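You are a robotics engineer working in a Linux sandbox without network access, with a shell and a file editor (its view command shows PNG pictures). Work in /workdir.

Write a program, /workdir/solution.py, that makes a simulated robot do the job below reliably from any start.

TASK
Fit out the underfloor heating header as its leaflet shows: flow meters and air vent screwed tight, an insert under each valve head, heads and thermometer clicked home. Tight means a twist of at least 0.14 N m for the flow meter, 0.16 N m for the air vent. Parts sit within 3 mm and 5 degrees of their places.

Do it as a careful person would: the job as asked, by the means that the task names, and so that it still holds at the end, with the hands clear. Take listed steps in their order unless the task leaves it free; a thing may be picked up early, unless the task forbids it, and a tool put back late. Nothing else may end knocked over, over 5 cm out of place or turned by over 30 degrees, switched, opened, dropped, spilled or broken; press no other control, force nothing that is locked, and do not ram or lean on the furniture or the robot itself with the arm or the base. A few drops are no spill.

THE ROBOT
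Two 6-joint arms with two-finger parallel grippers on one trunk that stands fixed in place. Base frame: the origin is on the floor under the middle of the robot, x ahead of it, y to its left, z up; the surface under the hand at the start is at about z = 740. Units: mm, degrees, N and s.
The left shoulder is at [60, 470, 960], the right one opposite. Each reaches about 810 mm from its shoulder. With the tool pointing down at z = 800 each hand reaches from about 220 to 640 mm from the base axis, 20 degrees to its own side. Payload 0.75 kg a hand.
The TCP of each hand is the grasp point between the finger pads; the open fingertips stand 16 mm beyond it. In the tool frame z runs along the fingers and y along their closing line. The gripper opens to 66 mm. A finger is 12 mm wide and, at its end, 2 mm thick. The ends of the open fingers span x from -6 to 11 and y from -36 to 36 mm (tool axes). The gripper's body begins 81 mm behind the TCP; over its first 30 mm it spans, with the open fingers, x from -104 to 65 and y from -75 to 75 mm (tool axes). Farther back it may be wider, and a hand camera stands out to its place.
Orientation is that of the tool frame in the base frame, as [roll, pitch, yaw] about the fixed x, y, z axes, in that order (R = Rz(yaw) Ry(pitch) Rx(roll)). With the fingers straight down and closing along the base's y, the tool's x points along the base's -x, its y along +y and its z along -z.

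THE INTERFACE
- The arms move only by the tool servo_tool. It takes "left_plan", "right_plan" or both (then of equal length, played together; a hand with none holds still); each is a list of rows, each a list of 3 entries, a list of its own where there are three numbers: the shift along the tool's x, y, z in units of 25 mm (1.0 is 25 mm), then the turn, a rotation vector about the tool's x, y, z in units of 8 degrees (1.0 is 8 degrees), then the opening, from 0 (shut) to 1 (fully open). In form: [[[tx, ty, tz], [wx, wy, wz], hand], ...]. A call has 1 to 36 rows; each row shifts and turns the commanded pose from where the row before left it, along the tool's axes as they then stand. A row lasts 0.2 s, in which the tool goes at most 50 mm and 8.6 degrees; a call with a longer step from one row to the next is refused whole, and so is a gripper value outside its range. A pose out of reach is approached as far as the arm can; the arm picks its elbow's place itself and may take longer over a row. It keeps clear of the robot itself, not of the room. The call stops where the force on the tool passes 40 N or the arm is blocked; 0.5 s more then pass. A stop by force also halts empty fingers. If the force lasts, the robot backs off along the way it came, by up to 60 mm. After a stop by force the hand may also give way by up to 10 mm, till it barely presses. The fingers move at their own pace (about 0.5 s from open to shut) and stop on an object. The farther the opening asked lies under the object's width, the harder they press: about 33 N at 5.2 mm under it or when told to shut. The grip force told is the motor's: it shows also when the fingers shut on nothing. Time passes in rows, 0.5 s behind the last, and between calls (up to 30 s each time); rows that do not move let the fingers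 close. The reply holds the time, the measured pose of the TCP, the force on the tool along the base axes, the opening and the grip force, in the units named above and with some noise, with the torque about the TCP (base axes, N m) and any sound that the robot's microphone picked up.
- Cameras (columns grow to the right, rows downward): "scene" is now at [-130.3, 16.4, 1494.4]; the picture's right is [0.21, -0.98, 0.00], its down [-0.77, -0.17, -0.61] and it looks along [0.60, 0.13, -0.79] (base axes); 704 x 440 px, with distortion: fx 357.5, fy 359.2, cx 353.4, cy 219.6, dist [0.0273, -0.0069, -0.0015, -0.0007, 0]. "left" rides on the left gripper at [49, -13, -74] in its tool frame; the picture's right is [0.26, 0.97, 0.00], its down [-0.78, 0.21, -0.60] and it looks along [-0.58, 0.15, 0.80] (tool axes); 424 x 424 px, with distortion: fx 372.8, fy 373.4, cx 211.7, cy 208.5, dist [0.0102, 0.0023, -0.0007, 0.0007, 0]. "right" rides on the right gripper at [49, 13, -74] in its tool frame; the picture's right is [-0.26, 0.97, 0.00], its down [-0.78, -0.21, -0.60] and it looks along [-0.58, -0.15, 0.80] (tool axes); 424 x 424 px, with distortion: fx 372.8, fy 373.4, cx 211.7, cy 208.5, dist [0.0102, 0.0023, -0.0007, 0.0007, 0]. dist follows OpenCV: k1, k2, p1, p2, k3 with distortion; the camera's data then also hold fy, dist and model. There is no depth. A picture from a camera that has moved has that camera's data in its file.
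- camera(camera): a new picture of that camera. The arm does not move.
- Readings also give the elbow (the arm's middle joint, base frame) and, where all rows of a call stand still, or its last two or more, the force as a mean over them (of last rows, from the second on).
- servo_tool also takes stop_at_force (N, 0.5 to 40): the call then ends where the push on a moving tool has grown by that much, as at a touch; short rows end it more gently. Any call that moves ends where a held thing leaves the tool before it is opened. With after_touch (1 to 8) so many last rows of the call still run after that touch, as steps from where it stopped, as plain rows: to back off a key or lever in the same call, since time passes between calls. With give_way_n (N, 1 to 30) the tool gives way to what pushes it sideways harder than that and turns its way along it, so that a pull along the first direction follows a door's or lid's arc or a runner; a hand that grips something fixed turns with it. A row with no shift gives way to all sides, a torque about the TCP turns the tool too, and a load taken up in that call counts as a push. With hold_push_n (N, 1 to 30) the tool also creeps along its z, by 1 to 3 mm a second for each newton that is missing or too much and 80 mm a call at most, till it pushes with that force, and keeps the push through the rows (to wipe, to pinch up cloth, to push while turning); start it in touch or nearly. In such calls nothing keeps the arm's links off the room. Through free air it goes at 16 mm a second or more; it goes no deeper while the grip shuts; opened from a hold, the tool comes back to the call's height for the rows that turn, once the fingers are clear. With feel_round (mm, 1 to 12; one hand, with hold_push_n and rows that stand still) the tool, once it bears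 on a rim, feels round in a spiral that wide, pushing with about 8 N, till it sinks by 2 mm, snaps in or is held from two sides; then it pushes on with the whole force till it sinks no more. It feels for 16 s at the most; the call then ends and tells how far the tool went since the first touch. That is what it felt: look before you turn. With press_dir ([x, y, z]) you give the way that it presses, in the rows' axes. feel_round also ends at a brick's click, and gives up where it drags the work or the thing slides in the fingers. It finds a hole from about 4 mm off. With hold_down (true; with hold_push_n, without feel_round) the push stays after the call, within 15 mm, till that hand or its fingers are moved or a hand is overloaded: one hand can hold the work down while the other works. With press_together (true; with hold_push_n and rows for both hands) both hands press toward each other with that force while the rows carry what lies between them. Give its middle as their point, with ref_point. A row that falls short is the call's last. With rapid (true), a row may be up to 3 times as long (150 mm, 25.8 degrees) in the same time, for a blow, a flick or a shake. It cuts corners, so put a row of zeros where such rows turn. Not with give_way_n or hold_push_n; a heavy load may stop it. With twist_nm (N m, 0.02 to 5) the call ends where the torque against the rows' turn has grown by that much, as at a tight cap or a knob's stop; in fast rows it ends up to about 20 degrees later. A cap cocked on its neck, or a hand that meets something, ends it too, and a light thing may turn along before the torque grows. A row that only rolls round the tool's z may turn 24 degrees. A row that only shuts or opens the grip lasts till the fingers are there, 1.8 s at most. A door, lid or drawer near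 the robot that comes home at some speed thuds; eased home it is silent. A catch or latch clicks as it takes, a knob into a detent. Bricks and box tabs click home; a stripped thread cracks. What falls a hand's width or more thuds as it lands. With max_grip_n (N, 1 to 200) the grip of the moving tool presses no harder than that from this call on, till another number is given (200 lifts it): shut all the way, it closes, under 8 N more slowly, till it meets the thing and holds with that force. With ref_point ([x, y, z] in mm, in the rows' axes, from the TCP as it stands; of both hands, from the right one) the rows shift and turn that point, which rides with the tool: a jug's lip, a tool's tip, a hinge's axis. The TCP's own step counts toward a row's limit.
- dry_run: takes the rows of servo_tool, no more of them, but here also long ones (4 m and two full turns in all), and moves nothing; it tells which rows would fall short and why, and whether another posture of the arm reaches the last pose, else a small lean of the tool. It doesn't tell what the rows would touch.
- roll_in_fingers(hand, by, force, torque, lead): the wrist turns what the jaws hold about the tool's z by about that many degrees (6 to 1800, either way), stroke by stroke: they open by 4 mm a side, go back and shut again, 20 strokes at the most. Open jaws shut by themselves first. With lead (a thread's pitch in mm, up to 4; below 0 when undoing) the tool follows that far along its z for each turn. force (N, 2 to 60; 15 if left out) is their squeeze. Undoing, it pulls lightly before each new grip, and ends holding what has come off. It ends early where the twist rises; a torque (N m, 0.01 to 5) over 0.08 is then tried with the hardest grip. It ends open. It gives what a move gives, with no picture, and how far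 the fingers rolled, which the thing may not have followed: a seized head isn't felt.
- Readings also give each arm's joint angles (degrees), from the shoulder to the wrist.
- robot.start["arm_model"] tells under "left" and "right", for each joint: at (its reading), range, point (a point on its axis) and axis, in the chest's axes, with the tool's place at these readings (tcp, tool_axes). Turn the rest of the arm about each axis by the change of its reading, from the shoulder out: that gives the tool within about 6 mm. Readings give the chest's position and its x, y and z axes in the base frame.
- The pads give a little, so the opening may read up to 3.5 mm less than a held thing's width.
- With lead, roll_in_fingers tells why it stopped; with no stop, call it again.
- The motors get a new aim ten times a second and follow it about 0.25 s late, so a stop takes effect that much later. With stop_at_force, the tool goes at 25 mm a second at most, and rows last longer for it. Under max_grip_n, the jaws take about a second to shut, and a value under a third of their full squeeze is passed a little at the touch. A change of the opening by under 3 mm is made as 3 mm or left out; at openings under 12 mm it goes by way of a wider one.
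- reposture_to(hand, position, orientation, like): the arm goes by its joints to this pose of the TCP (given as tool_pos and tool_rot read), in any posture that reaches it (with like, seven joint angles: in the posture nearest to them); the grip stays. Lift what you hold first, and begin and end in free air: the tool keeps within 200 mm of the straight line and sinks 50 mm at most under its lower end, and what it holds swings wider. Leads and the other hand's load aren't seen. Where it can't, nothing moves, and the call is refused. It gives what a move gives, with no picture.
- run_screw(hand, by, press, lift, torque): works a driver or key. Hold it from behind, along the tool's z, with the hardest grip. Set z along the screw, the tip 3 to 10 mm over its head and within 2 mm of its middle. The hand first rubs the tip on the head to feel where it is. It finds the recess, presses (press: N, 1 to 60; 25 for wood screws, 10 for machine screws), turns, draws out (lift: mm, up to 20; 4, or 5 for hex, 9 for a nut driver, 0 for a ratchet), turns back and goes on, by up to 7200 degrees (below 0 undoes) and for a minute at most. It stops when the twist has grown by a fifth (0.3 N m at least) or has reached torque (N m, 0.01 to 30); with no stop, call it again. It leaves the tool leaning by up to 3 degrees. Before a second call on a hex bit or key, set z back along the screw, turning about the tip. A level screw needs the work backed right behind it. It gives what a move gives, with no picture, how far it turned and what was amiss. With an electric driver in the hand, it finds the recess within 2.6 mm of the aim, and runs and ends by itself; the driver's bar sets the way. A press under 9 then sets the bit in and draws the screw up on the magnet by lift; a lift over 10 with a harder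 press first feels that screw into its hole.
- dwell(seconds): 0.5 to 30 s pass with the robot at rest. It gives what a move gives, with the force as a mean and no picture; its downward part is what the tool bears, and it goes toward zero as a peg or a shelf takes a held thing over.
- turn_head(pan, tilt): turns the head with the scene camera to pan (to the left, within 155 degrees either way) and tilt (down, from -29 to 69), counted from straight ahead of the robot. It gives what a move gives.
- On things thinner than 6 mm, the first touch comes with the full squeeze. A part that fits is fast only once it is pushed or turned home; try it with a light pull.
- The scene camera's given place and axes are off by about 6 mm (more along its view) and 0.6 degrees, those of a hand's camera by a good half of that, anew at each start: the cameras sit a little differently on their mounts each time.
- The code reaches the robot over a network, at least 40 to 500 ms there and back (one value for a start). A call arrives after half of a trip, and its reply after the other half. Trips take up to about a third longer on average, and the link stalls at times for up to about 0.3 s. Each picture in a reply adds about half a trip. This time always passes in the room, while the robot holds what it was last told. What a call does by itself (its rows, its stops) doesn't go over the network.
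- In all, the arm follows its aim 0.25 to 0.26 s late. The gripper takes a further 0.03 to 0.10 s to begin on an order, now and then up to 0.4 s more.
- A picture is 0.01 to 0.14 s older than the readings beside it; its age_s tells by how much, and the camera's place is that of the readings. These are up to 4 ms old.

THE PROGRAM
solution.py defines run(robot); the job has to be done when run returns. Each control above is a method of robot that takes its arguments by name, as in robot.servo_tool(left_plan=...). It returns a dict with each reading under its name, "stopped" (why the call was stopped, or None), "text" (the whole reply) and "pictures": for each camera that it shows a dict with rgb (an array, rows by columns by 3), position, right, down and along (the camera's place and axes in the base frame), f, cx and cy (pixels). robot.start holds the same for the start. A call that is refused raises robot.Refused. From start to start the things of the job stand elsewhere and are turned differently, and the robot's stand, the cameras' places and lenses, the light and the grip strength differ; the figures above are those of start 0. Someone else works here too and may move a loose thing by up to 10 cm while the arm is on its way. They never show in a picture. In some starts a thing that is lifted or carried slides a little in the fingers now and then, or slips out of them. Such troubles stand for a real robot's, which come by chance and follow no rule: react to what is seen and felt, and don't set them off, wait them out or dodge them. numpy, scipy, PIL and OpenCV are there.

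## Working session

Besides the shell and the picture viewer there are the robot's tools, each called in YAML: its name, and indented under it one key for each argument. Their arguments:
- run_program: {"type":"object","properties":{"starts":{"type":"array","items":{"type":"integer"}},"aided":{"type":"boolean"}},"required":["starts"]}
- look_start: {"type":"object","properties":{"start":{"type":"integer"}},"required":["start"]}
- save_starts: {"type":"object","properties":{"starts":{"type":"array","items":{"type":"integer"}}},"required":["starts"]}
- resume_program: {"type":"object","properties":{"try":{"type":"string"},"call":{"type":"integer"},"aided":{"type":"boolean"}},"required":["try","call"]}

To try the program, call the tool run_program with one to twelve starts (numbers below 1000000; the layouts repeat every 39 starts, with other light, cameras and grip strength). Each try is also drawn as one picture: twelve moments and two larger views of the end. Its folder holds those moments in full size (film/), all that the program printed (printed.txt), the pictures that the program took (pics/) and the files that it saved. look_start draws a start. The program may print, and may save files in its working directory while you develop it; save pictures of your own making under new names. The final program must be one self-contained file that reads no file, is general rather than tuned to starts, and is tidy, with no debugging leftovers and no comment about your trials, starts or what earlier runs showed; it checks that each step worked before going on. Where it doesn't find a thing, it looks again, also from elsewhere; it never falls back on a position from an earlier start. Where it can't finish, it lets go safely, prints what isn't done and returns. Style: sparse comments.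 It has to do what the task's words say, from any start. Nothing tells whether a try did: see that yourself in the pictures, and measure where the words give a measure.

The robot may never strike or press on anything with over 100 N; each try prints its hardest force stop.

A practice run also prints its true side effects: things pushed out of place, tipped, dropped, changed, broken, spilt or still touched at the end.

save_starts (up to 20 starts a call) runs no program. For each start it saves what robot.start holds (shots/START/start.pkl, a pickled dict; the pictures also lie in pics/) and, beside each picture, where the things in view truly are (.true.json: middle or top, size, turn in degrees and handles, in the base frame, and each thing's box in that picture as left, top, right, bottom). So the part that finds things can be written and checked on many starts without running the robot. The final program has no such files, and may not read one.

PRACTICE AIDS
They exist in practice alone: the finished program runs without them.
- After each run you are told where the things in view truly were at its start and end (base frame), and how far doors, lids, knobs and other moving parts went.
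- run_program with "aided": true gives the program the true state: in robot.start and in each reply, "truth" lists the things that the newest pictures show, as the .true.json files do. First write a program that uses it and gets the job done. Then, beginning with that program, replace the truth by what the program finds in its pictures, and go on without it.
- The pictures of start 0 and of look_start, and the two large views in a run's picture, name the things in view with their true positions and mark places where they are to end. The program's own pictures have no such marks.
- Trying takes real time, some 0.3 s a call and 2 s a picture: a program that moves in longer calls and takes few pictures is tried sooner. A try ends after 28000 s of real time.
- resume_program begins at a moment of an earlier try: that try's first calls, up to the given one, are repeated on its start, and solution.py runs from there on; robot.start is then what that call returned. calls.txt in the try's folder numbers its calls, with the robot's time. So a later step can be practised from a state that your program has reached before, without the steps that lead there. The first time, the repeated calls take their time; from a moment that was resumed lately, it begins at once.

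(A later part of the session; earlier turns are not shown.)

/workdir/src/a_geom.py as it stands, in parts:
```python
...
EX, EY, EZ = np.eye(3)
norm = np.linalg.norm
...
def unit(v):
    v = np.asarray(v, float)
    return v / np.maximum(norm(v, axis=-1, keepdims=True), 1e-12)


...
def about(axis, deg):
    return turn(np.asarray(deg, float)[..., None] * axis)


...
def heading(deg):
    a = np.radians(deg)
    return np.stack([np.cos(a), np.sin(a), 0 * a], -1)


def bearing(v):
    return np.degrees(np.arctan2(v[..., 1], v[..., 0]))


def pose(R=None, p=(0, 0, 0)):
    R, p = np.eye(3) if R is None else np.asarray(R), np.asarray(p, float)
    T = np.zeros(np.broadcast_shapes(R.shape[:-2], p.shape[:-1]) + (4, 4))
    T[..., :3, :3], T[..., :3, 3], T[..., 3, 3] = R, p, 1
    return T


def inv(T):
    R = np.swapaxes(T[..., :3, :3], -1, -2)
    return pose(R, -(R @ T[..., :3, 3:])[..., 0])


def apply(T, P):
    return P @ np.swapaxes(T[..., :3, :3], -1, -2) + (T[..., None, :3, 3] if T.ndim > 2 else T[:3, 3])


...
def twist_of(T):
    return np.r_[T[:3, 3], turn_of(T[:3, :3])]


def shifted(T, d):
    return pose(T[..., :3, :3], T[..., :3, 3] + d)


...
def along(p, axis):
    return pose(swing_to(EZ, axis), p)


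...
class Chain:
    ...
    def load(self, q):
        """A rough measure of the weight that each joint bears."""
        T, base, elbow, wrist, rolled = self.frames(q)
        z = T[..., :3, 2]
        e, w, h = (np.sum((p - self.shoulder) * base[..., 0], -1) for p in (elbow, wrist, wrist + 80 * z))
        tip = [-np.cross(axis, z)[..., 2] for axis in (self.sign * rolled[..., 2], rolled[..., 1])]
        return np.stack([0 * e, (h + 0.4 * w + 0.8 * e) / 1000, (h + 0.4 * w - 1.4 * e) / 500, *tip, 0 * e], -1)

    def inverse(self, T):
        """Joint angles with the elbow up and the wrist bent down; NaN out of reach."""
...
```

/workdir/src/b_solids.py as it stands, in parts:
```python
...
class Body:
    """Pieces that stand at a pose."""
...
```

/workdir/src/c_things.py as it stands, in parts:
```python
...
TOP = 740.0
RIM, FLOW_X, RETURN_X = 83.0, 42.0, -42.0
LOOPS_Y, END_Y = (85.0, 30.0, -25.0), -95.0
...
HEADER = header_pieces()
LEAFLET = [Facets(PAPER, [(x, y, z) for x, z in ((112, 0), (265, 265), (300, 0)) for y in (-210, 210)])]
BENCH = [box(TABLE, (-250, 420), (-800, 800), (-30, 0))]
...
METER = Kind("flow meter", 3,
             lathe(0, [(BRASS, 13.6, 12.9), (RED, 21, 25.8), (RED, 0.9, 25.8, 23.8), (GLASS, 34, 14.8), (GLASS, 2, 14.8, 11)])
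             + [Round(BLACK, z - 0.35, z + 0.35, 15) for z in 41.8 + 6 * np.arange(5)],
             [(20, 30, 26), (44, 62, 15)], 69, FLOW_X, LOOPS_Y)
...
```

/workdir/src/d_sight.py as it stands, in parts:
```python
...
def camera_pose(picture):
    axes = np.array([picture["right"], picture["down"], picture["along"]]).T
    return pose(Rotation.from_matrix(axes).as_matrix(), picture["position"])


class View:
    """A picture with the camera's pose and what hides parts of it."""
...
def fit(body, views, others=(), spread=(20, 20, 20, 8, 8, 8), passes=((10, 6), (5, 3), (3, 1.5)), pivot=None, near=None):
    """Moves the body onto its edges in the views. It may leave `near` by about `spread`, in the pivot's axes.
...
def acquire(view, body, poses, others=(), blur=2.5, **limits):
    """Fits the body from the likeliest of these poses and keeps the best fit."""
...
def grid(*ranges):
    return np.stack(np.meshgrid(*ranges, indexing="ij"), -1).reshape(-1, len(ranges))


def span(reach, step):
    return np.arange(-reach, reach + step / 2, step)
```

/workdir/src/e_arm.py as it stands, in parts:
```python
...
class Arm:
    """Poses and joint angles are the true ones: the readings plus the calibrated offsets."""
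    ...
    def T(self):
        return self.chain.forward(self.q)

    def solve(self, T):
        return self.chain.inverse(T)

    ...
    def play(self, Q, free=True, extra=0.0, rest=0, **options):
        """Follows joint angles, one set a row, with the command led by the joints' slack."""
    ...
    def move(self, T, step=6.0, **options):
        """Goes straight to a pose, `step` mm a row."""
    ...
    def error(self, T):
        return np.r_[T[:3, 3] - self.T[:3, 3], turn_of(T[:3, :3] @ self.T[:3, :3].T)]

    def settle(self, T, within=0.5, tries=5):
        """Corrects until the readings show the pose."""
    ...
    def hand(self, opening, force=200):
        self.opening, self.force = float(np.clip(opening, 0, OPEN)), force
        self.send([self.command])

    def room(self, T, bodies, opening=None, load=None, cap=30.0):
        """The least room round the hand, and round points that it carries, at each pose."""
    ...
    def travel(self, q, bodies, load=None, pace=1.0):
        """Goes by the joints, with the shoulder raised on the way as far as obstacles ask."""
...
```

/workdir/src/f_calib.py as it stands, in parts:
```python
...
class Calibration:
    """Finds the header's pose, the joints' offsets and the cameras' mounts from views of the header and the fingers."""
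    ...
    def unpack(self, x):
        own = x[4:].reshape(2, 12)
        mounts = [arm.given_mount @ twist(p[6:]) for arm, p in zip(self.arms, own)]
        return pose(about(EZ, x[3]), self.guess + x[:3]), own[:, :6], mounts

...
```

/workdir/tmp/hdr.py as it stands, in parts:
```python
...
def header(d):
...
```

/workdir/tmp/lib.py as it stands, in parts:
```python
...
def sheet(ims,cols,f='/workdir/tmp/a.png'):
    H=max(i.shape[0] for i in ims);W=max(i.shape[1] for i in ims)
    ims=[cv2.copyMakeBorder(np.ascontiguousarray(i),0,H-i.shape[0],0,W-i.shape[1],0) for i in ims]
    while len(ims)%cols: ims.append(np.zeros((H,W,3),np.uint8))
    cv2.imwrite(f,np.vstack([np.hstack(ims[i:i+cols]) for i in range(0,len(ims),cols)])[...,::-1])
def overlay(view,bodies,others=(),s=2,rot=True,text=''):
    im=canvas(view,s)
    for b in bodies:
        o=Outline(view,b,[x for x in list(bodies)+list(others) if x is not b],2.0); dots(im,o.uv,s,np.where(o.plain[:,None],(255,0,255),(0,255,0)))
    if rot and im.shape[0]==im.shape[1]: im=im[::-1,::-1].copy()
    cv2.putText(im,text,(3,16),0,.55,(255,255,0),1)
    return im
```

```bash
cd /workdir && cat build.py && cat tmp/p1.py | head -60 && python3 - <<'E'
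exec(open('tmp/lib.py').read())
h=pickle.load(open('tmp/hxy.pkl','rb'));print(type(h)); print(np.array(h).round() if not isinstance(h,dict) else h)
s=pickle.load(open('shots/0/start.pkl','rb')); print(s.keys()); print(np.array(s['arm_model']['left']['range']))
E
head -5 runs/008_start0/calls.txt | cut -c1-300
```

```text
import glob,sys
def source(extra=()):
    return '\n\n'.join(open(f).read() for f in sorted(glob.glob('/workdir/src/*.py'))+list(extra))
if __name__=='__main__':
    open('/workdir/solution.py','w').write(source(sys.argv[1:]))
exec(open('tmp/lib.py').read()); exec(open('tmp/ba.py').read())
st,log=pickle.load(open('runs/006_start0/log.pkl','rb'))
print(len(log)); 
CAL={'left':([-0.45,-0.49,0.51,1.41,-1.45,1.36],[0.78,-2.72,2.88,-0.27,0.11,-0.04]),'right':([-1.87,-0.57,0.21,4.41,0.56,1.4],[2.89,3.29,-5.17,0.09,-0.03,0.92])}
ch={h:Chain(st['arm_model'][h],st['chest position']) for h in CAL}
def fingers(w): return [Facets(HAND,[(x,s*(w/2+y),z) for z,xs,ys in((17,(-3,8),(-.5,2.5)),(-60,(-31,25),(7,36))) for x in xs for y in ys]) for s in(1,-1)]
def mk(h,p,r):
    M=inv(rd(r,h))@camera_pose(p); x=CAL[h][1]; M=pose(turn(x[3:])@M[:3,:3],M[:3,3]+x[:3]); T=ch[h].forward(ch[h].inverse(rd(r,h))+CAL[h][0])
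    return View(p,T@M,[Body(fingers(r[h+'_grip_width']),T)])
V=[mk(*l[:3]) for l in log]
if __name__=='__main__':
    print(json.dumps(log[-1][4])[:600])
    seen={}
    for i,l in enumerate(log):
        for t in l[4] or []: seen.setdefault((t['name'],tuple(t['centre'])),[]).append(i)
    for k,v in sorted(seen.items()): print(k,v)
    ims=[]
    for i,c in((17,(363,222,753)),(18,(414,86,758)),(18,(377,31,758)),(20,(377,31,758)),(22,(373,-292,755)),(23,(373,-292,755)),(24,(338,-113,760)),(26,(338,-113,760)),(27,(583,-107,756)),(28,(583,-107,756)),(29,(583,-107,756)),(30,(583,-107,756))):
        u=V[i].project(np.array(c,float)); im=cv2.getRectSubPix(canvas(V[i],1,.7),(200,200),tuple(map(float,u))); im=cv2.resize(im,None,fx=2.4,fy=2.4,interpolation=cv2.INTER_CUBIC)[::-1,::-1].copy(); cv2.putText(im,str(i),(3,16),0,.6,(255,255,0)); ims.append(im)
    sheet(ims,4)
<class 'dict'>
{0: array([512.,  70.]), 1: [], 2: [], 3: [], 4: array([512., 120.]), 5: array([462., -80.]), 6: array([512.,  20.]), 7: array([512., -80.]), 8: array([512., -30.]), 9: array([462.,  70.]), 10: array([512., -30.]), 11: [], 12: array([512., -30.]), 13: array([512.,  20.]), 14: [], 15: [], 16: array([512.,  20.]), 17: array([512.,  20.]), 18: array([512.,  20.]), 19: array([562., -30.]), 20: [], 21: array([512.,  70.]), 22: [], 23: array([462.,  70.]), 24: [], 25: [], 26: array([512.,  20.]), 27: array([512., -80.]), 28: array([462., -80.]), 29: [], 30: [], 31: [], 32: [], 33: [], 34: array([512.,  20.]), 35: array([512.,  20.]), 36: array([512.,  20.]), 37: [], 38: array([512., -30.]), 39: array([512.,  70.])}
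dict_keys(['stopped', 'text', 't', 'left_tool_pos', 'left_tool_rot', 'left_ft_force', 'left_wrist_torque', 'left_grip_width', 'left_gripper_force', 'left_joint angles', 'left_elbow', 'right_tool_pos', 'right_tool_rot', 'right_ft_force', 'right_wrist_torque', 'right_grip_width', 'right_gripper_force', 'right_joint angles', 'right_elbow', 'chest position', 'chest axes', 'head pan, tilt', 'pictures', 'arm_model'])
[[-175.  175.]
 [-104.   70.]
 [   0.    0.]
 [   2.  178.]
 [-175.  175.]
 [-105.  126.]
 [-175.  175.]]
1 1.4 s reposture_to
2 5.8 s servo_tool
3 7.0 s reposture_to
4 12.0 s servo_tool
5 17.7 s servo_tool
```

```bash
cd /workdir && python3 - <<'E'
exec(open('tmp/lib.py').read())
H={}
for s in range(39):
    st=pickle.load(open(f'shots/{s}/start.pkl','rb')); p=st['pictures']['scene']; v=View(p,camera_pose(p)); header=Body(HEADER,pose(None,[540,20,TOP]))
    a,_=acquire(v,header,pose(None,grid(span(160,5),span(200,5),[0])+[540,20,TOP]),[Body(BENCH,header.T)],blur=1.5,spread=(20,20,8,.7,.7,2))
    xy=header.T[:2,3]; g=np.round((xy-[12,20])/50)*50+[12,20]; H[s]=g
    P=np.array([[g[0]+42,g[1]+y] for y in(85,30,-25,-95)]); dl=norm(P-[60,470],axis=1); dr=norm(P-[60,-470],axis=1)
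    print(s,xy.round(),g,'L',dl.round(),'R',dr.round(),'max',np.minimum(dl,dr).max().round())
pickle.dump(H,open('tmp/hxy.pkl','wb'))
E
```

```text
0 [503.  72.] [512.  70.] L [586. 617. 652. 699.] R [797. 754. 714. 665.] max 665.0
1 [547. -19.] [562. -30.] L [684. 719. 756. 806.] R [756. 719. 684. 644.] max 719.0
2 [564. -27.] [562. -30.] L [684. 719. 756. 806.] R [756. 719. 684. 644.] max 719.0
3 [509.  22.] [512.  20.] L [614. 648. 685. 736.] R [758. 717. 678. 633.] max 678.0
4 [517. 144.] [512. 120.] L [561. 589. 620. 665.] R [836. 793. 751. 699.] max 665.0
5 [460. -77.] [462. -80.] L [643. 684. 726. 783.] R [650. 611. 575. 533.] max 643.0
6 [511.  13.] [512.  20.] L [614. 648. 685. 736.] R [758. 717. 678. 633.] max 678.0
7 [509. -78.] [512. -80.] L [678. 717. 758. 812.] R [685. 648. 614. 575.] max 678.0
8 [508. -32.] [512. -30.] L [645. 682. 721. 773.] R [721. 682. 645. 603.] max 682.0
9 [456.  66.] [462.  70.] L [544. 578. 615. 665.] R [767. 723. 680. 629.] max 629.0
10 [515. -31.] [512. -30.] L [645. 682. 721. 773.] R [721. 682. 645. 603.] max 682.0
11 [499. -84.] [512. -80.] L [678. 717. 758. 812.] R [685. 648. 614. 575.] max 678.0
12 [527. -24.] [512. -30.] L [645. 682. 721. 773.] R [721. 682. 645. 603.] max 682.0
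13 [504.  17.] [512.  20.] L [614. 648. 685. 736.] R [758. 717. 678. 633.] max 678.0
14 [507.  28.] [512.  20.] L [614. 648. 685. 736.] R [758. 717. 678. 633.] max 678.0
15 [603. -31.] [612. -30.] L [725. 757. 793. 841.] R [793. 757. 725. 687.] max 757.0
16 [506.  13.] [512.  20.] L [614. 648. 685. 736.] R [758. 717. 678. 633.] max 678.0
17 [503.  28.] [512.  20.] L [614. 648. 685. 736.] R [758. 717. 678. 633.] max 678.0
18 [498.  23.] [512.  20.] L [614. 648. 685. 736.] R [758. 717. 678. 633.] max 678.0
19 [571. -28.] [562. -30.] L [684. 719. 756. 806.] R [756. 719. 684. 644.] max 719.0
20 [555.  27.] [562.  20.] L [655. 687. 722. 770.] R [792. 753. 716. 672.] max 716.0
21 [500.  71.] [512.  70.] L [586. 617. 652. 699.] R [797. 754. 714. 665.] max 665.0
22 [506. -82.] [512. -80.] L [678. 717. 758. 812.] R [685. 648. 614. 575.] max 678.0
23 [460.  77.] [462.  70.] L [544. 578. 615. 665.] R [767. 723. 680. 629.] max 629.0
24 [605. -82.] [612. -80.] L [754. 789. 827. 877.] R [761. 727. 697. 663.] max 754.0
25 [555. -25.] [562. -30.] L [684. 719. 756. 806.] R [756. 719. 684. 644.] max 719.0
26 [506.  32.] [512.  20.] L [614. 648. 685. 736.] R [758. 717. 678. 633.] max 678.0
27 [508. -87.] [512. -80.] L [678. 717. 758. 812.] R [685. 648. 614. 575.] max 678.0
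28 [459. -91.] [462. -80.] L [643. 684. 726. 783.] R [650. 611. 575. 533.] max 643.0
29 [608. -38.] [612. -30.] L [725. 757. 793. 841.] R [793. 757. 725. 687.] max 757.0
30 [557.  20.] [562.  20.] L [655. 687. 722. 770.] R [792. 753. 716. 672.] max 716.0
31 [510. -32.] [512. -30.] L [645. 682. 721. 773.] R [721. 682. 645. 603.] max 682.0
32 [560.  75.] [562.  70.] L [629. 658. 690. 736.] R [829. 788. 749. 703.] max 703.0
33 [556.  21.] [562.  20.] L [655. 687. 722. 770.] R [792. 753. 716. 672.] max 716.0
34 [493.  15.] [512.  20.] L [614. 648. 685. 736.] R [758. 717. 678. 633.] max 678.0
35 [495.  24.] [512.  20.] L [614. 648. 685. 736.] R [758. 717. 678. 633.] max 678.0
36 [514.  24.] [512.  20.] L [614. 648. 685. 736.] R [758. 717. 678. 633.] max 678.0
37 [557. -25.] [562. -30.] L [684. 719. 756. 806.] R [756. 719. 684. 644.] max 719.0
38 [508. -35.] [512. -30.] L [645. 682. 721. 773.] R [721. 682. 645. 603.] max 682.0
```

```bash
cd /workdir && cat > tmp/dev.py <<'E'
import pickle,time,os
np.set_printoptions(suppress=True,linewidth=220,precision=2)
class Tap:
    """dev: logs all calls"""
    def __init__(s,robot): s._r=robot; s.start=robot.start; s.Refused=robot.Refused; s.log=[]; s.n=0; s.truth={}
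    def __getattr__(s,k):
        f=getattr(s._r,k)
        def g(**a):
            r=f(**a); s.n+=k!='camera' or 0
            s.log.append((k,a,{x:y for x,y in r.items() if x!='pictures'})); return r
        return g
def park(arm): return arm.solve(pose(np.diag([-1.,1,-1]),[300,400*arm.side,1020]))
def start0(robot):
    arms=[Arm(robot,h) for h in('left','right')]; x,guess,_=pickle.load(open('/workdir/runs/008_start0/log.pkl','rb'))
    header=Body(HEADER,pose(None,guess)); cal=Calibration(arms,header); cal.guess=guess; cal.x=x
    header.T,off,mounts=cal.unpack(x)
    for a,o,m in zip(arms,off,mounts): a.offset,a.mount=o,m
    for a in arms: a.slack.x[1,0]=0; a.slack.x[2,0]=-.3
    return arms,header,cal
def grip_pose(theta,h,d,spin=0):
    R=about(EZ,spin)@about(EY,-theta)@np.diag([-1.,1,-1]); return pose(R,h*EZ-R@np.array([2,0,d]))
def tell(arm,tag=''):
    r=arm.reply; n=arm.name; extra=[l for l in r['text'].split('\n') if not any(l.startswith(k) for k in('t:','left_','right_','chest','head'))]
    print(tag,'t',r['t'],'p',arm.T[:3,3],'F',r[n+'_ft_force'],'M',r[n+'_wrist_torque'],'w',arm.width,r[n+'_gripper_force'],'lag',arm.chain.inverse(arm.command)-arm.angles,extra)
E
cat > tmp/exp2.py <<'E'
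def run(robot):
    robot=Tap(robot); views=[]
    try: go(robot,views)
    finally: pickle.dump((robot.log,views),open('log.pkl','wb'))
def go(robot,views):
    arms,header,cal=start0(robot); L,R=arms; arm=L
    world=[header,Body(LEAFLET,header.T),Body(BENCH,header.T)]
    def look(tag):
        v=arm.look(); views.append((tag,v.__dict__|{'cover':[]},arm.T,arm.width,len(robot.log))); return v
    for a in arms: a.travel(park(a),world)
    shift=header.T[:3,3]-[512,70,740]
    a=heading(-38); part=Body(METER.pieces,along(np.array([368,329,753])+shift-36*a,a))
    def upright(T,u):
        z=T[:3,2]; x=unit(u-z*(u@z)); return pose(np.c_[x,np.cross(z,x),z],T[:3,3])
    G=grip_pose(55,25,7)
    T=upright(part.T,-EZ)@G; pre=T@pose(None,[0,0,-45]); print('q',arm.solve(T),arm.room(T,world,40))
    arm.hand(44); arm.travel(arm.solve(pre),world+[part]); v=look('pre')
    for k in range(2): print(fit(part,[v],world,(6,6,1,3,3,.01),((14,9),(8,5),(5,3),(3,1.5)))[0],part.T[:3,3],part.T[:3,2])
    T=upright(part.T,-EZ)@G
    arm.move(T@pose(None,[0,0,-15])); tell(arm,'above'); arm.move(T,3); print(arm.error(T)); arm.settle(T,1,2); print(arm.error(T)); look('around')
    arm.hand(0,10); tell(arm,'grip10'); arm.hand(0,20); tell(arm,'grip20'); arm.hand(0,200); tell(arm,'grip'); look('gripped')
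    held=inv(arm.T)@upright(part.T,-EZ)
    arm.move(shifted(arm.T,[0,0,80])); tell(arm,'lifted'); v=look('lifted')
    part.T=arm.T@held; print(fit(part,[v],world,(2,1,2,1,4,.01))[0]); h2=inv(arm.T)@part.T; print('slip',twist_of(inv(held)@h2)); held=h2
    port=header.T@pose(None,[FLOW_X,LOOPS_Y[2],RIM]); b=bearing(port[:3,3]-arm.chain.shoulder)
    def at(z,spin): return port@pose(about(EZ,spin),[0,0,z])
    spin=b+25; print('q',arm.solve(at(30,spin)@inv(held)),arm.solve(at(-10,spin)@inv(held)))
    arm.travel(arm.solve(at(50,spin)@inv(held)),world,apply(held,np.array([[0,0,0.],[0,0,70]])))
    for z in np.arange(36,14,-1.5):
        T=at(z,spin)@inv(held); arm.move(T); print('step',z,arm.error(T))
    for z in (12,8,5):
        T=at(z,spin)@inv(held); arm.move(T,2); v=look('over'); part.T=arm.T@held; hd=Body(HEADER,header.T)
        a1=fit(part,[v],world,(2,1,2,1,4,.01))[0]; a2=fit(hd,[v],[part]+world[1:],(2,2,2,.3,.3,.3),((6,4),(4,2.5),(3,1.5)),port)[0]
        h2=inv(arm.T)@part.T; held=h2; port=hd.T@pose(None,[FLOW_X,LOOPS_Y[2],RIM])
        print('over',z,a1,a2,'hdr',twist_of(inv(header.T)@hd.T),'held',twist_of(held),'rel',twist_of(inv(port@pose(about(EZ,spin)))@part.T))
    rel=lambda:twist_of(inv(port@pose(about(EZ,spin)))@arm.T@held)
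    last=arm.solve(at(3,spin)@inv(held)); arm.play([last]); print('rel',rel())
    for z in np.arange(1,-31,-2.):
        ok=arm.play([arm.solve(at(z,spin)@inv(held))],free=False); print('down',z,rel()); tell(arm,'   ')
        if not ok: break
    look('in')
    Q=arm.solve(np.array([at(z,spin-s) for s in np.arange(2,15,2.)])@inv(held))
    arm.hand(40); tell(arm,'open'); v=look('released')
    part.T=arm.T@held; print(fit(part,[v],world,(2,2,4,4,4,.01))[0],twist_of(inv(port@pose(about(EZ,spin)))@part.T))
    arm.move(at(rel()[2]+4,spin)@inv(held)@pose(None,[0,0,-30])); look('back')
E
python3 build.py tmp/dev.py tmp/exp2.py
```

```text
(no output)
```

run_program:
  starts: [0]

```text
start 0: the program ran to its end; ended at 100 s after 62 calls; force stops 0; side effects: none; picture: runs/009_start0/film.png
truly, at the start (base frame, mm): valve insert middle [618.0, 460.0, 758.0], turned -131.0 degrees; valve insert middle [414.0, 86.0, 758.0], turned 119.0 degrees; valve insert middle [377.0, 31.0, 758.0], turned -17.0 degrees; flow meter middle [363.0, 222.0, 753.0], turned -13.0 degrees; valve head middle [462.0, -134.0, 760.0], turned 82.0 degrees; flow meter middle [368.0, 329.0, 753.0], turned -38.0 degrees; valve head middle [329.0, 136.0, 760.0], turned -174.0 degrees; flow meter middle [364.0, 422.0, 753.0], turned -91.0 degrees; valve head middle [338.0, -113.0, 760.0], turned 18.0 degrees; air vent middle [583.0, -107.0, 756.0], turned -100.0 degrees; thermometer middle [373.0, -292.0, 755.0], turned 123.0 degrees; drilled block middle [477.0, 338.0, 750.0], turned -90.0 degrees; drilled block middle [557.0, -186.0, 751.0], turned -90.0 degrees; leaflet middle [721.0, 70.0, 873.0], turned -90.0 degrees
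truly, at the end (base frame, mm): valve insert middle [618.0, 460.0, 758.0], turned -131.0 degrees; valve insert middle [414.0, 86.0, 758.0], turned 119.0 degrees; valve insert middle [377.0, 31.0, 758.0], turned -17.0 degrees; flow meter middle [363.0, 222.0, 753.0], turned -13.0 degrees; valve head middle [462.0, -134.0, 760.0], turned 82.0 degrees; flow meter middle [308.0, 379.0, 753.0], turned -130.0 degrees; valve head middle [329.0, 136.0, 760.0], turned -174.0 degrees; flow meter middle [364.0, 422.0, 753.0], turned -91.0 degrees; valve head middle [338.0, -113.0, 760.0], turned 18.0 degrees; air vent middle [583.0, -107.0, 756.0], turned -100.0 degrees; thermometer middle [373.0, -292.0, 755.0], turned 123.0 degrees; leaflet middle [721.0, 70.0, 873.0], turned -90.0 degrees; drilled block middle [557.0, -186.0, 751.0], turned -90.0 degrees; drilled block middle [477.0, 338.0, 750.0], turned -90.0 degrees; red tray middle [462.0, -480.0, 752.0], turned -90.0 degrees
  -0.33  -0.05]
    t 84.1 p [539.19  37.93 837.7 ] F [-7.0, 7.8, 6.4] M [-0.08, 0.13, 0.0] w 0.0 16.6 lag [-0.2  -0.32 -0.61  0.09  0.11 -0.15] ["left joints allow a turn about the tool's z of: [290.0, -60.0]"]
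down -15.0 [  0.98  -0.7  -11.51  -0.33  -0.43  -0.08]
    t 85.4 p [539.5   37.55 837.68] F [-8.7, 9.1, 9.0] M [0.12, -0.21, 0.2] w 0.0 16.5 lag [-0.17 -0.13 -0.61  0.09 -0.49 -0.17] ["left joints allow a turn about the tool's z of: [290.0, -60.0]"]
down -17.0 [  1.58  -0.8  -11.32  -0.43  -0.53  -0.24]
    t 86.7 p [540.    37.38 837.87] F [-6.0, 8.7, 7.5] M [-0.17, 0.3, -0.28] w 0.0 16.4 lag [ 0.2   0.11 -0.65  0.16  0.45 -0.08] ["left joints allow a turn about the tool's z of: [290.0, -60.0]"]
down -19.0 [  1.76  -0.73 -11.38  -0.18  -0.62  -0.21]
    t 87.8 p [540.11  37.28 837.75] F [-9.2, 10.4, 10.0] M [-0.13, 0.32, -0.28] w 0.0 17.0 lag [ 0.14  0.26 -0.58 -0.32  0.26  0.62] ["left joints allow a turn about the tool's z of: [290.0, -50.0]"]
down -21.0 [  2.42  -1.59 -11.39  -0.25  -1.01  -0.17]
    t 89.1 p [540.34  36.35 837.68] F [-6.4, 7.6, 9.5] M [-0.14, 0.35, -0.29] w 0.0 16.8 lag [ 0.05  0.31 -0.5   0.11  0.03  0.11] ["left joints allow a turn about the tool's z of: [290.0, -50.0]"]
down -23.0 [  1.58  -3.6  -17.05  -0.47  -0.52  -0.31]
    t 90.4 p [539.23  34.74 832.14] F [-7.8, 6.0, 6.6] M [0.13, -0.13, 0.31] w 0.0 16.3 lag [-0.32 -0.07 -0.21 -0.51 -0.37  0.45] ["left joints allow a turn about the tool's z of: [290.0, -50.0]"]
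down -25.0 [  1.05  -3.96 -18.35  -0.3   -0.79  -0.53]
    t 91.8 p [538.43  34.55 830.76] F [-1.4, -1.1, 7.0] M [-0.08, 0.08, -0.2] w 0.0 16.5 lag [-0.4   0.06  0.14  0.41  0.26 -0.22] ["left joints allow a turn about the tool's z of: [290.0, -50.0]"]
down -27.0 [  0.3   -4.33 -20.67  -0.3   -0.59  -0.33]
    t 93.0 p [537.73  34.34 828.48] F [-10.8, 10.6, 8.4] M [-0.08, 0.17, -0.39] w 0.0 16.4 lag [-0.52  0.05 -0.42 -0.41  0.13  0.45] ["left joints allow a turn about the tool's z of: [290.0, -50.0]"]
down -29.0 [  0.22  -4.76 -21.49  -0.33  -0.78  -0.41]
    t 94.4 p [537.44  34.01 827.63] F [0.7, -5.2, 8.2] M [0.02, -0.01, 0.13] w 0.0 16.6 lag [-0.56  0.18  0.11 -0.01  0.08  0.01] ["left joints allow a turn about the tool's z of: [290.0, -50.0]"]
open t 96.4 p [525.75  19.37 828.23] F [-2.5, -8.2, 3.5] M [-0.02, -0.37, -0.07] w 37.9 0.0 lag [-2.03  0.15  0.21  0.9   0.62  0.53] ["left joints allow a turn about the tool's z of: [290.0, -50.0]"]
0.06788169055689412 [ -6.34 -22.83 -20.73   0.08   0.69  -3.13]
```

```bash
cd /workdir && cut -c1-200 runs/009_start0/printed.txt | head -60; cat >> tmp/lib.py <<'E'
def mkview(d):
    v=View.__new__(View); v.__dict__.update(d); return v
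E
python3 - <<'E'
exec(open('tmp/lib.py').read())
log,views=pickle.load(open('runs/009_start0/log.pkl','rb'))
sheet([overlay(mkview(v[1]),[],s=1,text=v[0]) for v in views],4)
E
```

```text
q [28.04 41.93 96.61 -5.86 76.12 -6.77] -5.670639757348354
0.010840181376749483 [336.39 350.07 747.75] [ 0.79 -0.62 -0.  ]
0.01161696370435384 [336.27 350.01 747.52] [ 0.79 -0.62 -0.  ]
above t 21.8 p [369.43 325.44 766.02] F [4.8, -0.6, 6.7] M [-0.21, 0.1, 0.35] w 44.0 0.1 lag [ 0.29  0.08  0.02 -0.06  0.14 -0.46] ["left joints allow a turn about the tool's z of: [160.0, -180.0]"]
[-1.38  0.22 -1.88 -0.02 -0.26 -0.15]
[-1.37  0.41 -1.88 -0.02 -0.26  0.05]
grip10 t 33.5 p [355.33 324.56 754.08] F [5.1, -8.6, 18.1] M [-0.85, 0.35, 1.51] w 24.8 8.3 lag [-0.08  0.31  0.35 -1.87 -0.93 -2.7 ] ["left joints allow a turn about the tool's z of: [160.0, -180.0]"
grip20 t 35.1 p [353.37 322.44 754.11] F [-0.3, -8.2, 16.9] M [-0.51, 0.47, 1.81] w 9.0 9.7 lag [-0.25  0.37  0.22 -2.41 -0.91 -3.45] ["left joints allow a turn about the tool's z of: [160.0, -180.0]"
grip t 36.2 p [353.46 322.95 754.  ] F [-3.3, -4.8, 18.0] M [-0.64, 0.34, 1.75] w 0.0 16.8 lag [-0.22  0.38  0.16 -2.31 -0.86 -3.21] ["left joints allow a turn about the tool's z of: [160.0, -180.0]"]
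lifted t 40.6 p [352.14 321.39 831.52] F [-1.1, 1.4, -8.4] M [-0.15, -0.43, -0.09] w 0.0 17.1 lag [-0.02 -2.24 -0.58  0.15  0.42 -0.09] ["left joints allow a turn about the tool's z of: [170.0, -180.0
0.08135751174551913
slip [ 0.15 -0.    1.03 -0.09  0.91  0.  ]
q [ 49.62  41.49  79.3  -74.27  26.51  95.64] [ 49.62  45.9   79.62 -83.78  25.6  106.23]
step 36.0 [ 2.56 -2.11  5.32 -0.57 -0.54  0.16]
step 34.5 [-0.1  -0.29 -0.44 -0.1  -0.06 -0.14]
step 33.0 [-0.57  0.04  1.53 -0.06  0.11 -0.05]
step 31.5 [ 0.93 -0.61  1.44 -0.1  -0.48 -0.18]
step 30.0 [ 0.75 -0.16  0.39 -0.03 -0.2   0.01]
step 28.5 [-0.26  0.93 -0.68  0.02 -0.02  0.01]
step 27.0 [-1.53 -1.51 -0.35 -0.14  0.02 -0.15]
step 25.5 [ 0.9  -0.19  1.45 -0.14  0.08 -0.06]
step 24.0 [-0.73  0.44 -0.3  -0.03  0.07 -0.09]
step 22.5 [ 0.24 -1.15  1.3  -0.02  0.13 -0.21]
step 21.0 [-1.08  0.17 -0.94  0.17  0.19  0.04]
step 19.5 [-0.27 -0.04 -1.23 -0.01  0.14  0.09]
step 18.0 [ 0.24  0.22 -0.29 -0.03  0.12 -0.02]
step 16.5 [ 0.65 -0.19  0.7  -0.18 -0.04  0.02]
step 15.0 [-0.16  0.32 -0.31 -0.03 -0.08 -0.13]
over 12 0.11469224403789018 0.4478471208354628 hdr [-0.5   0.07  0.33 -0.04 -0.04  0.1 ] held [  19.02   12.17   22.39    2.22 -123.49    3.84] rel [ 1.01 -0.53 11.81 -0.14  0.89 -0.17]
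over 8 0.15272196798368895 0.4330220526579494 hdr [-0.06  0.16  0.54  0.01 -0.01  0.06] held [  18.9    12.13   22.63    2.22 -122.13    3.95] rel [-0.55 -0.72  7.96 -0.03  1.67 -0.1 ]
over 5 0.12427624846463485 0.4243854299573248 hdr [0.12 0.64 0.35 0.17 0.02 0.01] held [  18.52   11.79   23.13    2.26 -121.46    4.08] rel [-0.62 -0.18  4.43  0.3   0.81  0.07]
rel [-0.43  0.15  2.41  0.2  -0.01 -0.03]
down 1.0 [-0.48 -0.46  0.49  0.04  0.18 -0.09]
    t 75.5 p [538.41  37.88 849.73] F [-10.0, 10.6, 3.2] M [0.17, -0.24, 0.29] w 0.0 16.8 lag [-0.23 -0.43 -0.49 -1.05 -0.44  0.98] ["left joints allow a turn about the tool's z of: [290.0, -60.0]"]
down -1.0 [ 0.44  1.96 -0.44  0.05 -0.    0.03]
    t 76.8 p [539.89  39.96 848.77] F [0.8, -2.8, 3.8] M [0.03, -0.05, 0.3] w 0.0 16.9 lag [-0.   -0.25 -0.08 -0.48  0.26  0.52] ["left joints allow a turn about the tool's z of: [290.0, -60.0]"]
down -3.0 [-0.28  0.26 -2.88 -0.09  0.1   0.08]
    t 78.1 p [538.79  38.57 846.37] F [-8.9, 11.3, 4.8] M [-0.11, 0.19, -0.2] w 0.0 16.8 lag [ 0.11 -0.34 -0.57 -0.9   0.19  0.67] ["left joints allow a turn about the tool's z of: [290.0, -60.0]"]
down -5.0 [-0.11 -0.39 -4.21 -0.24  0.1   0.02]
    t 79.2 p [538.79  37.99 845.06] F [-6.8, 8.2, 5.1] M [-0.17, 0.26, -0.18] w 0.0 16.7 lag [ 0.1  -0.29 -0.51 -1.02  0.31  0.74] ["left joints allow a turn about the tool's z of: [290.0, -60.0]"]
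down -7.0 [-0.33 -0.38 -6.73 -0.19  0.12  0.02]
    t 80.4 p [538.59  38.04 842.54] F [-7.0, 7.1, 6.2] M [-0.19, 0.26, -0.22] w 0.0 16.6 lag [ 0.08 -0.33 -0.54 -0.95  0.27  0.68] ["left joints allow a turn about the tool's z of: [290.0, -60.0]"]
down -9.0 [-0.37 -0.46 -9.37 -0.22  0.04 -0.05]
    t 81.7 p [538.48  38.02 839.89] F [-6.3, 8.5, 6.0] M [-0.19, 0.36, -0.32] w 0.0 17.1 lag [ 0.09 -0.39 -0.63 -0.4   0.31  0.13] ["left joints allow a turn about the tool's z of: [290.0, -60.0]"]
down -11.0 [ -0.32  -0.47 -11.18  -0.16  -0.05   0.05]
    t 82.8 p [538.49  37.96 838.05] F [-6.2, 8.7, 6.4] M [-0.21, 0.34, -0.29] w 0.0 16.7 lag [ 0.03 -0.42 -0.59 -0.39  0.13  0.1 ] ["left joints allow a turn about the tool's z of: [290.0, -60.0]"]
down -13.0 [  0.53  -0.3  -11.48  -0.09  -0.33  -0.05]
    t 84.1 p [539.19  37.93 837.7 ] F [-7.0, 7.8, 6.4] M [-0.08, 0.13, 0.0] w 0.0 16.6 lag [-0.2  -0.32 -0.61  0.09  0.11 -0.15] ["left joints allow a turn about the tool's z of: [290.0, -60.0]"]
down -15.0 [  0.98  -0.7  -11.51  -0.33  -0.43  -0.08]
    t 85.4 p [539.5   37.55 837.68] F [-8.7, 9.1, 9.0] M [0.12, -0.21, 0.2] w 0.0 16.5 lag [-0.17 -0.13 -0.61  0.09 -0.49 -0.17] ["left joints allow a turn about the tool's z of: [290.0, -60.0]"]
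down -17.0 [  1.58  -0.8  -11.32  -0.43  -0.53  -0.24]
    t 86.7 p [540.    37.38 837.87] F [-6.0, 8.7, 7.5] M [-0.17, 0.3, -0.28] w 0.0 16.4 lag [ 0.2   0.11 -0.65  0.16  0.45 -0.08] ["left joints allow a turn about the tool's z of: [290.0, -60.0]"]
down -19.0 [  1.76  -0.73 -11.38  -0.18  -0.62  -0.21]
    t 87.8 p [540.11  37.28 837.75] F [-9.2, 10.4, 10.0] M [-0.13, 0.32, -0.28] w 0.0 17.0 lag [ 0.14  0.26 -0.58 -0.32  0.26  0.62] ["left joints allow a turn about the tool's z of: [290.0, -50.0]"]
down -21.0 [  2.42  -1.59 -11.39  -0.25  -1.01  -0.17]
    t 89.1 p [540.34  36.35 837.68] F [-6.4, 7.6, 9.5] M [-0.14, 0.35, -0.29] w 0.0 16.8 lag [ 0.05  0.31 -0.5   0.11  0.03  0.11] ["left joints allow a turn about the tool's z of: [290.0, -50.0]"]
down -23.0 [  1.58  -3.6  -17.05  -0.47  -0.52  -0.31]
    t 90.4 p [539.23  34.74 832.14] F [-7.8, 6.0, 6.6] M [0.13, -0.13, 0.31] w 0.0 16.3 lag [-0.32 -0.07 -0.21 -0.51 -0.37  0.45] ["left joints allow a turn about the tool's z of: [290.0, -50.0]"]
down -25.0 [  1.05  -3.96 -18.35  -0.3   -0.79  -0.53]
    t 91.8 p [538.43  34.55 830.76] F [-1.4, -1.1, 7.0] M [-0.08, 0.08, -0.2] w 0.0 16.5 lag [-0.4   0.06  0.14  0.41  0.26 -0.22] ["left joints allow a turn about the tool's z of: [290.0, -50.0]"]
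```

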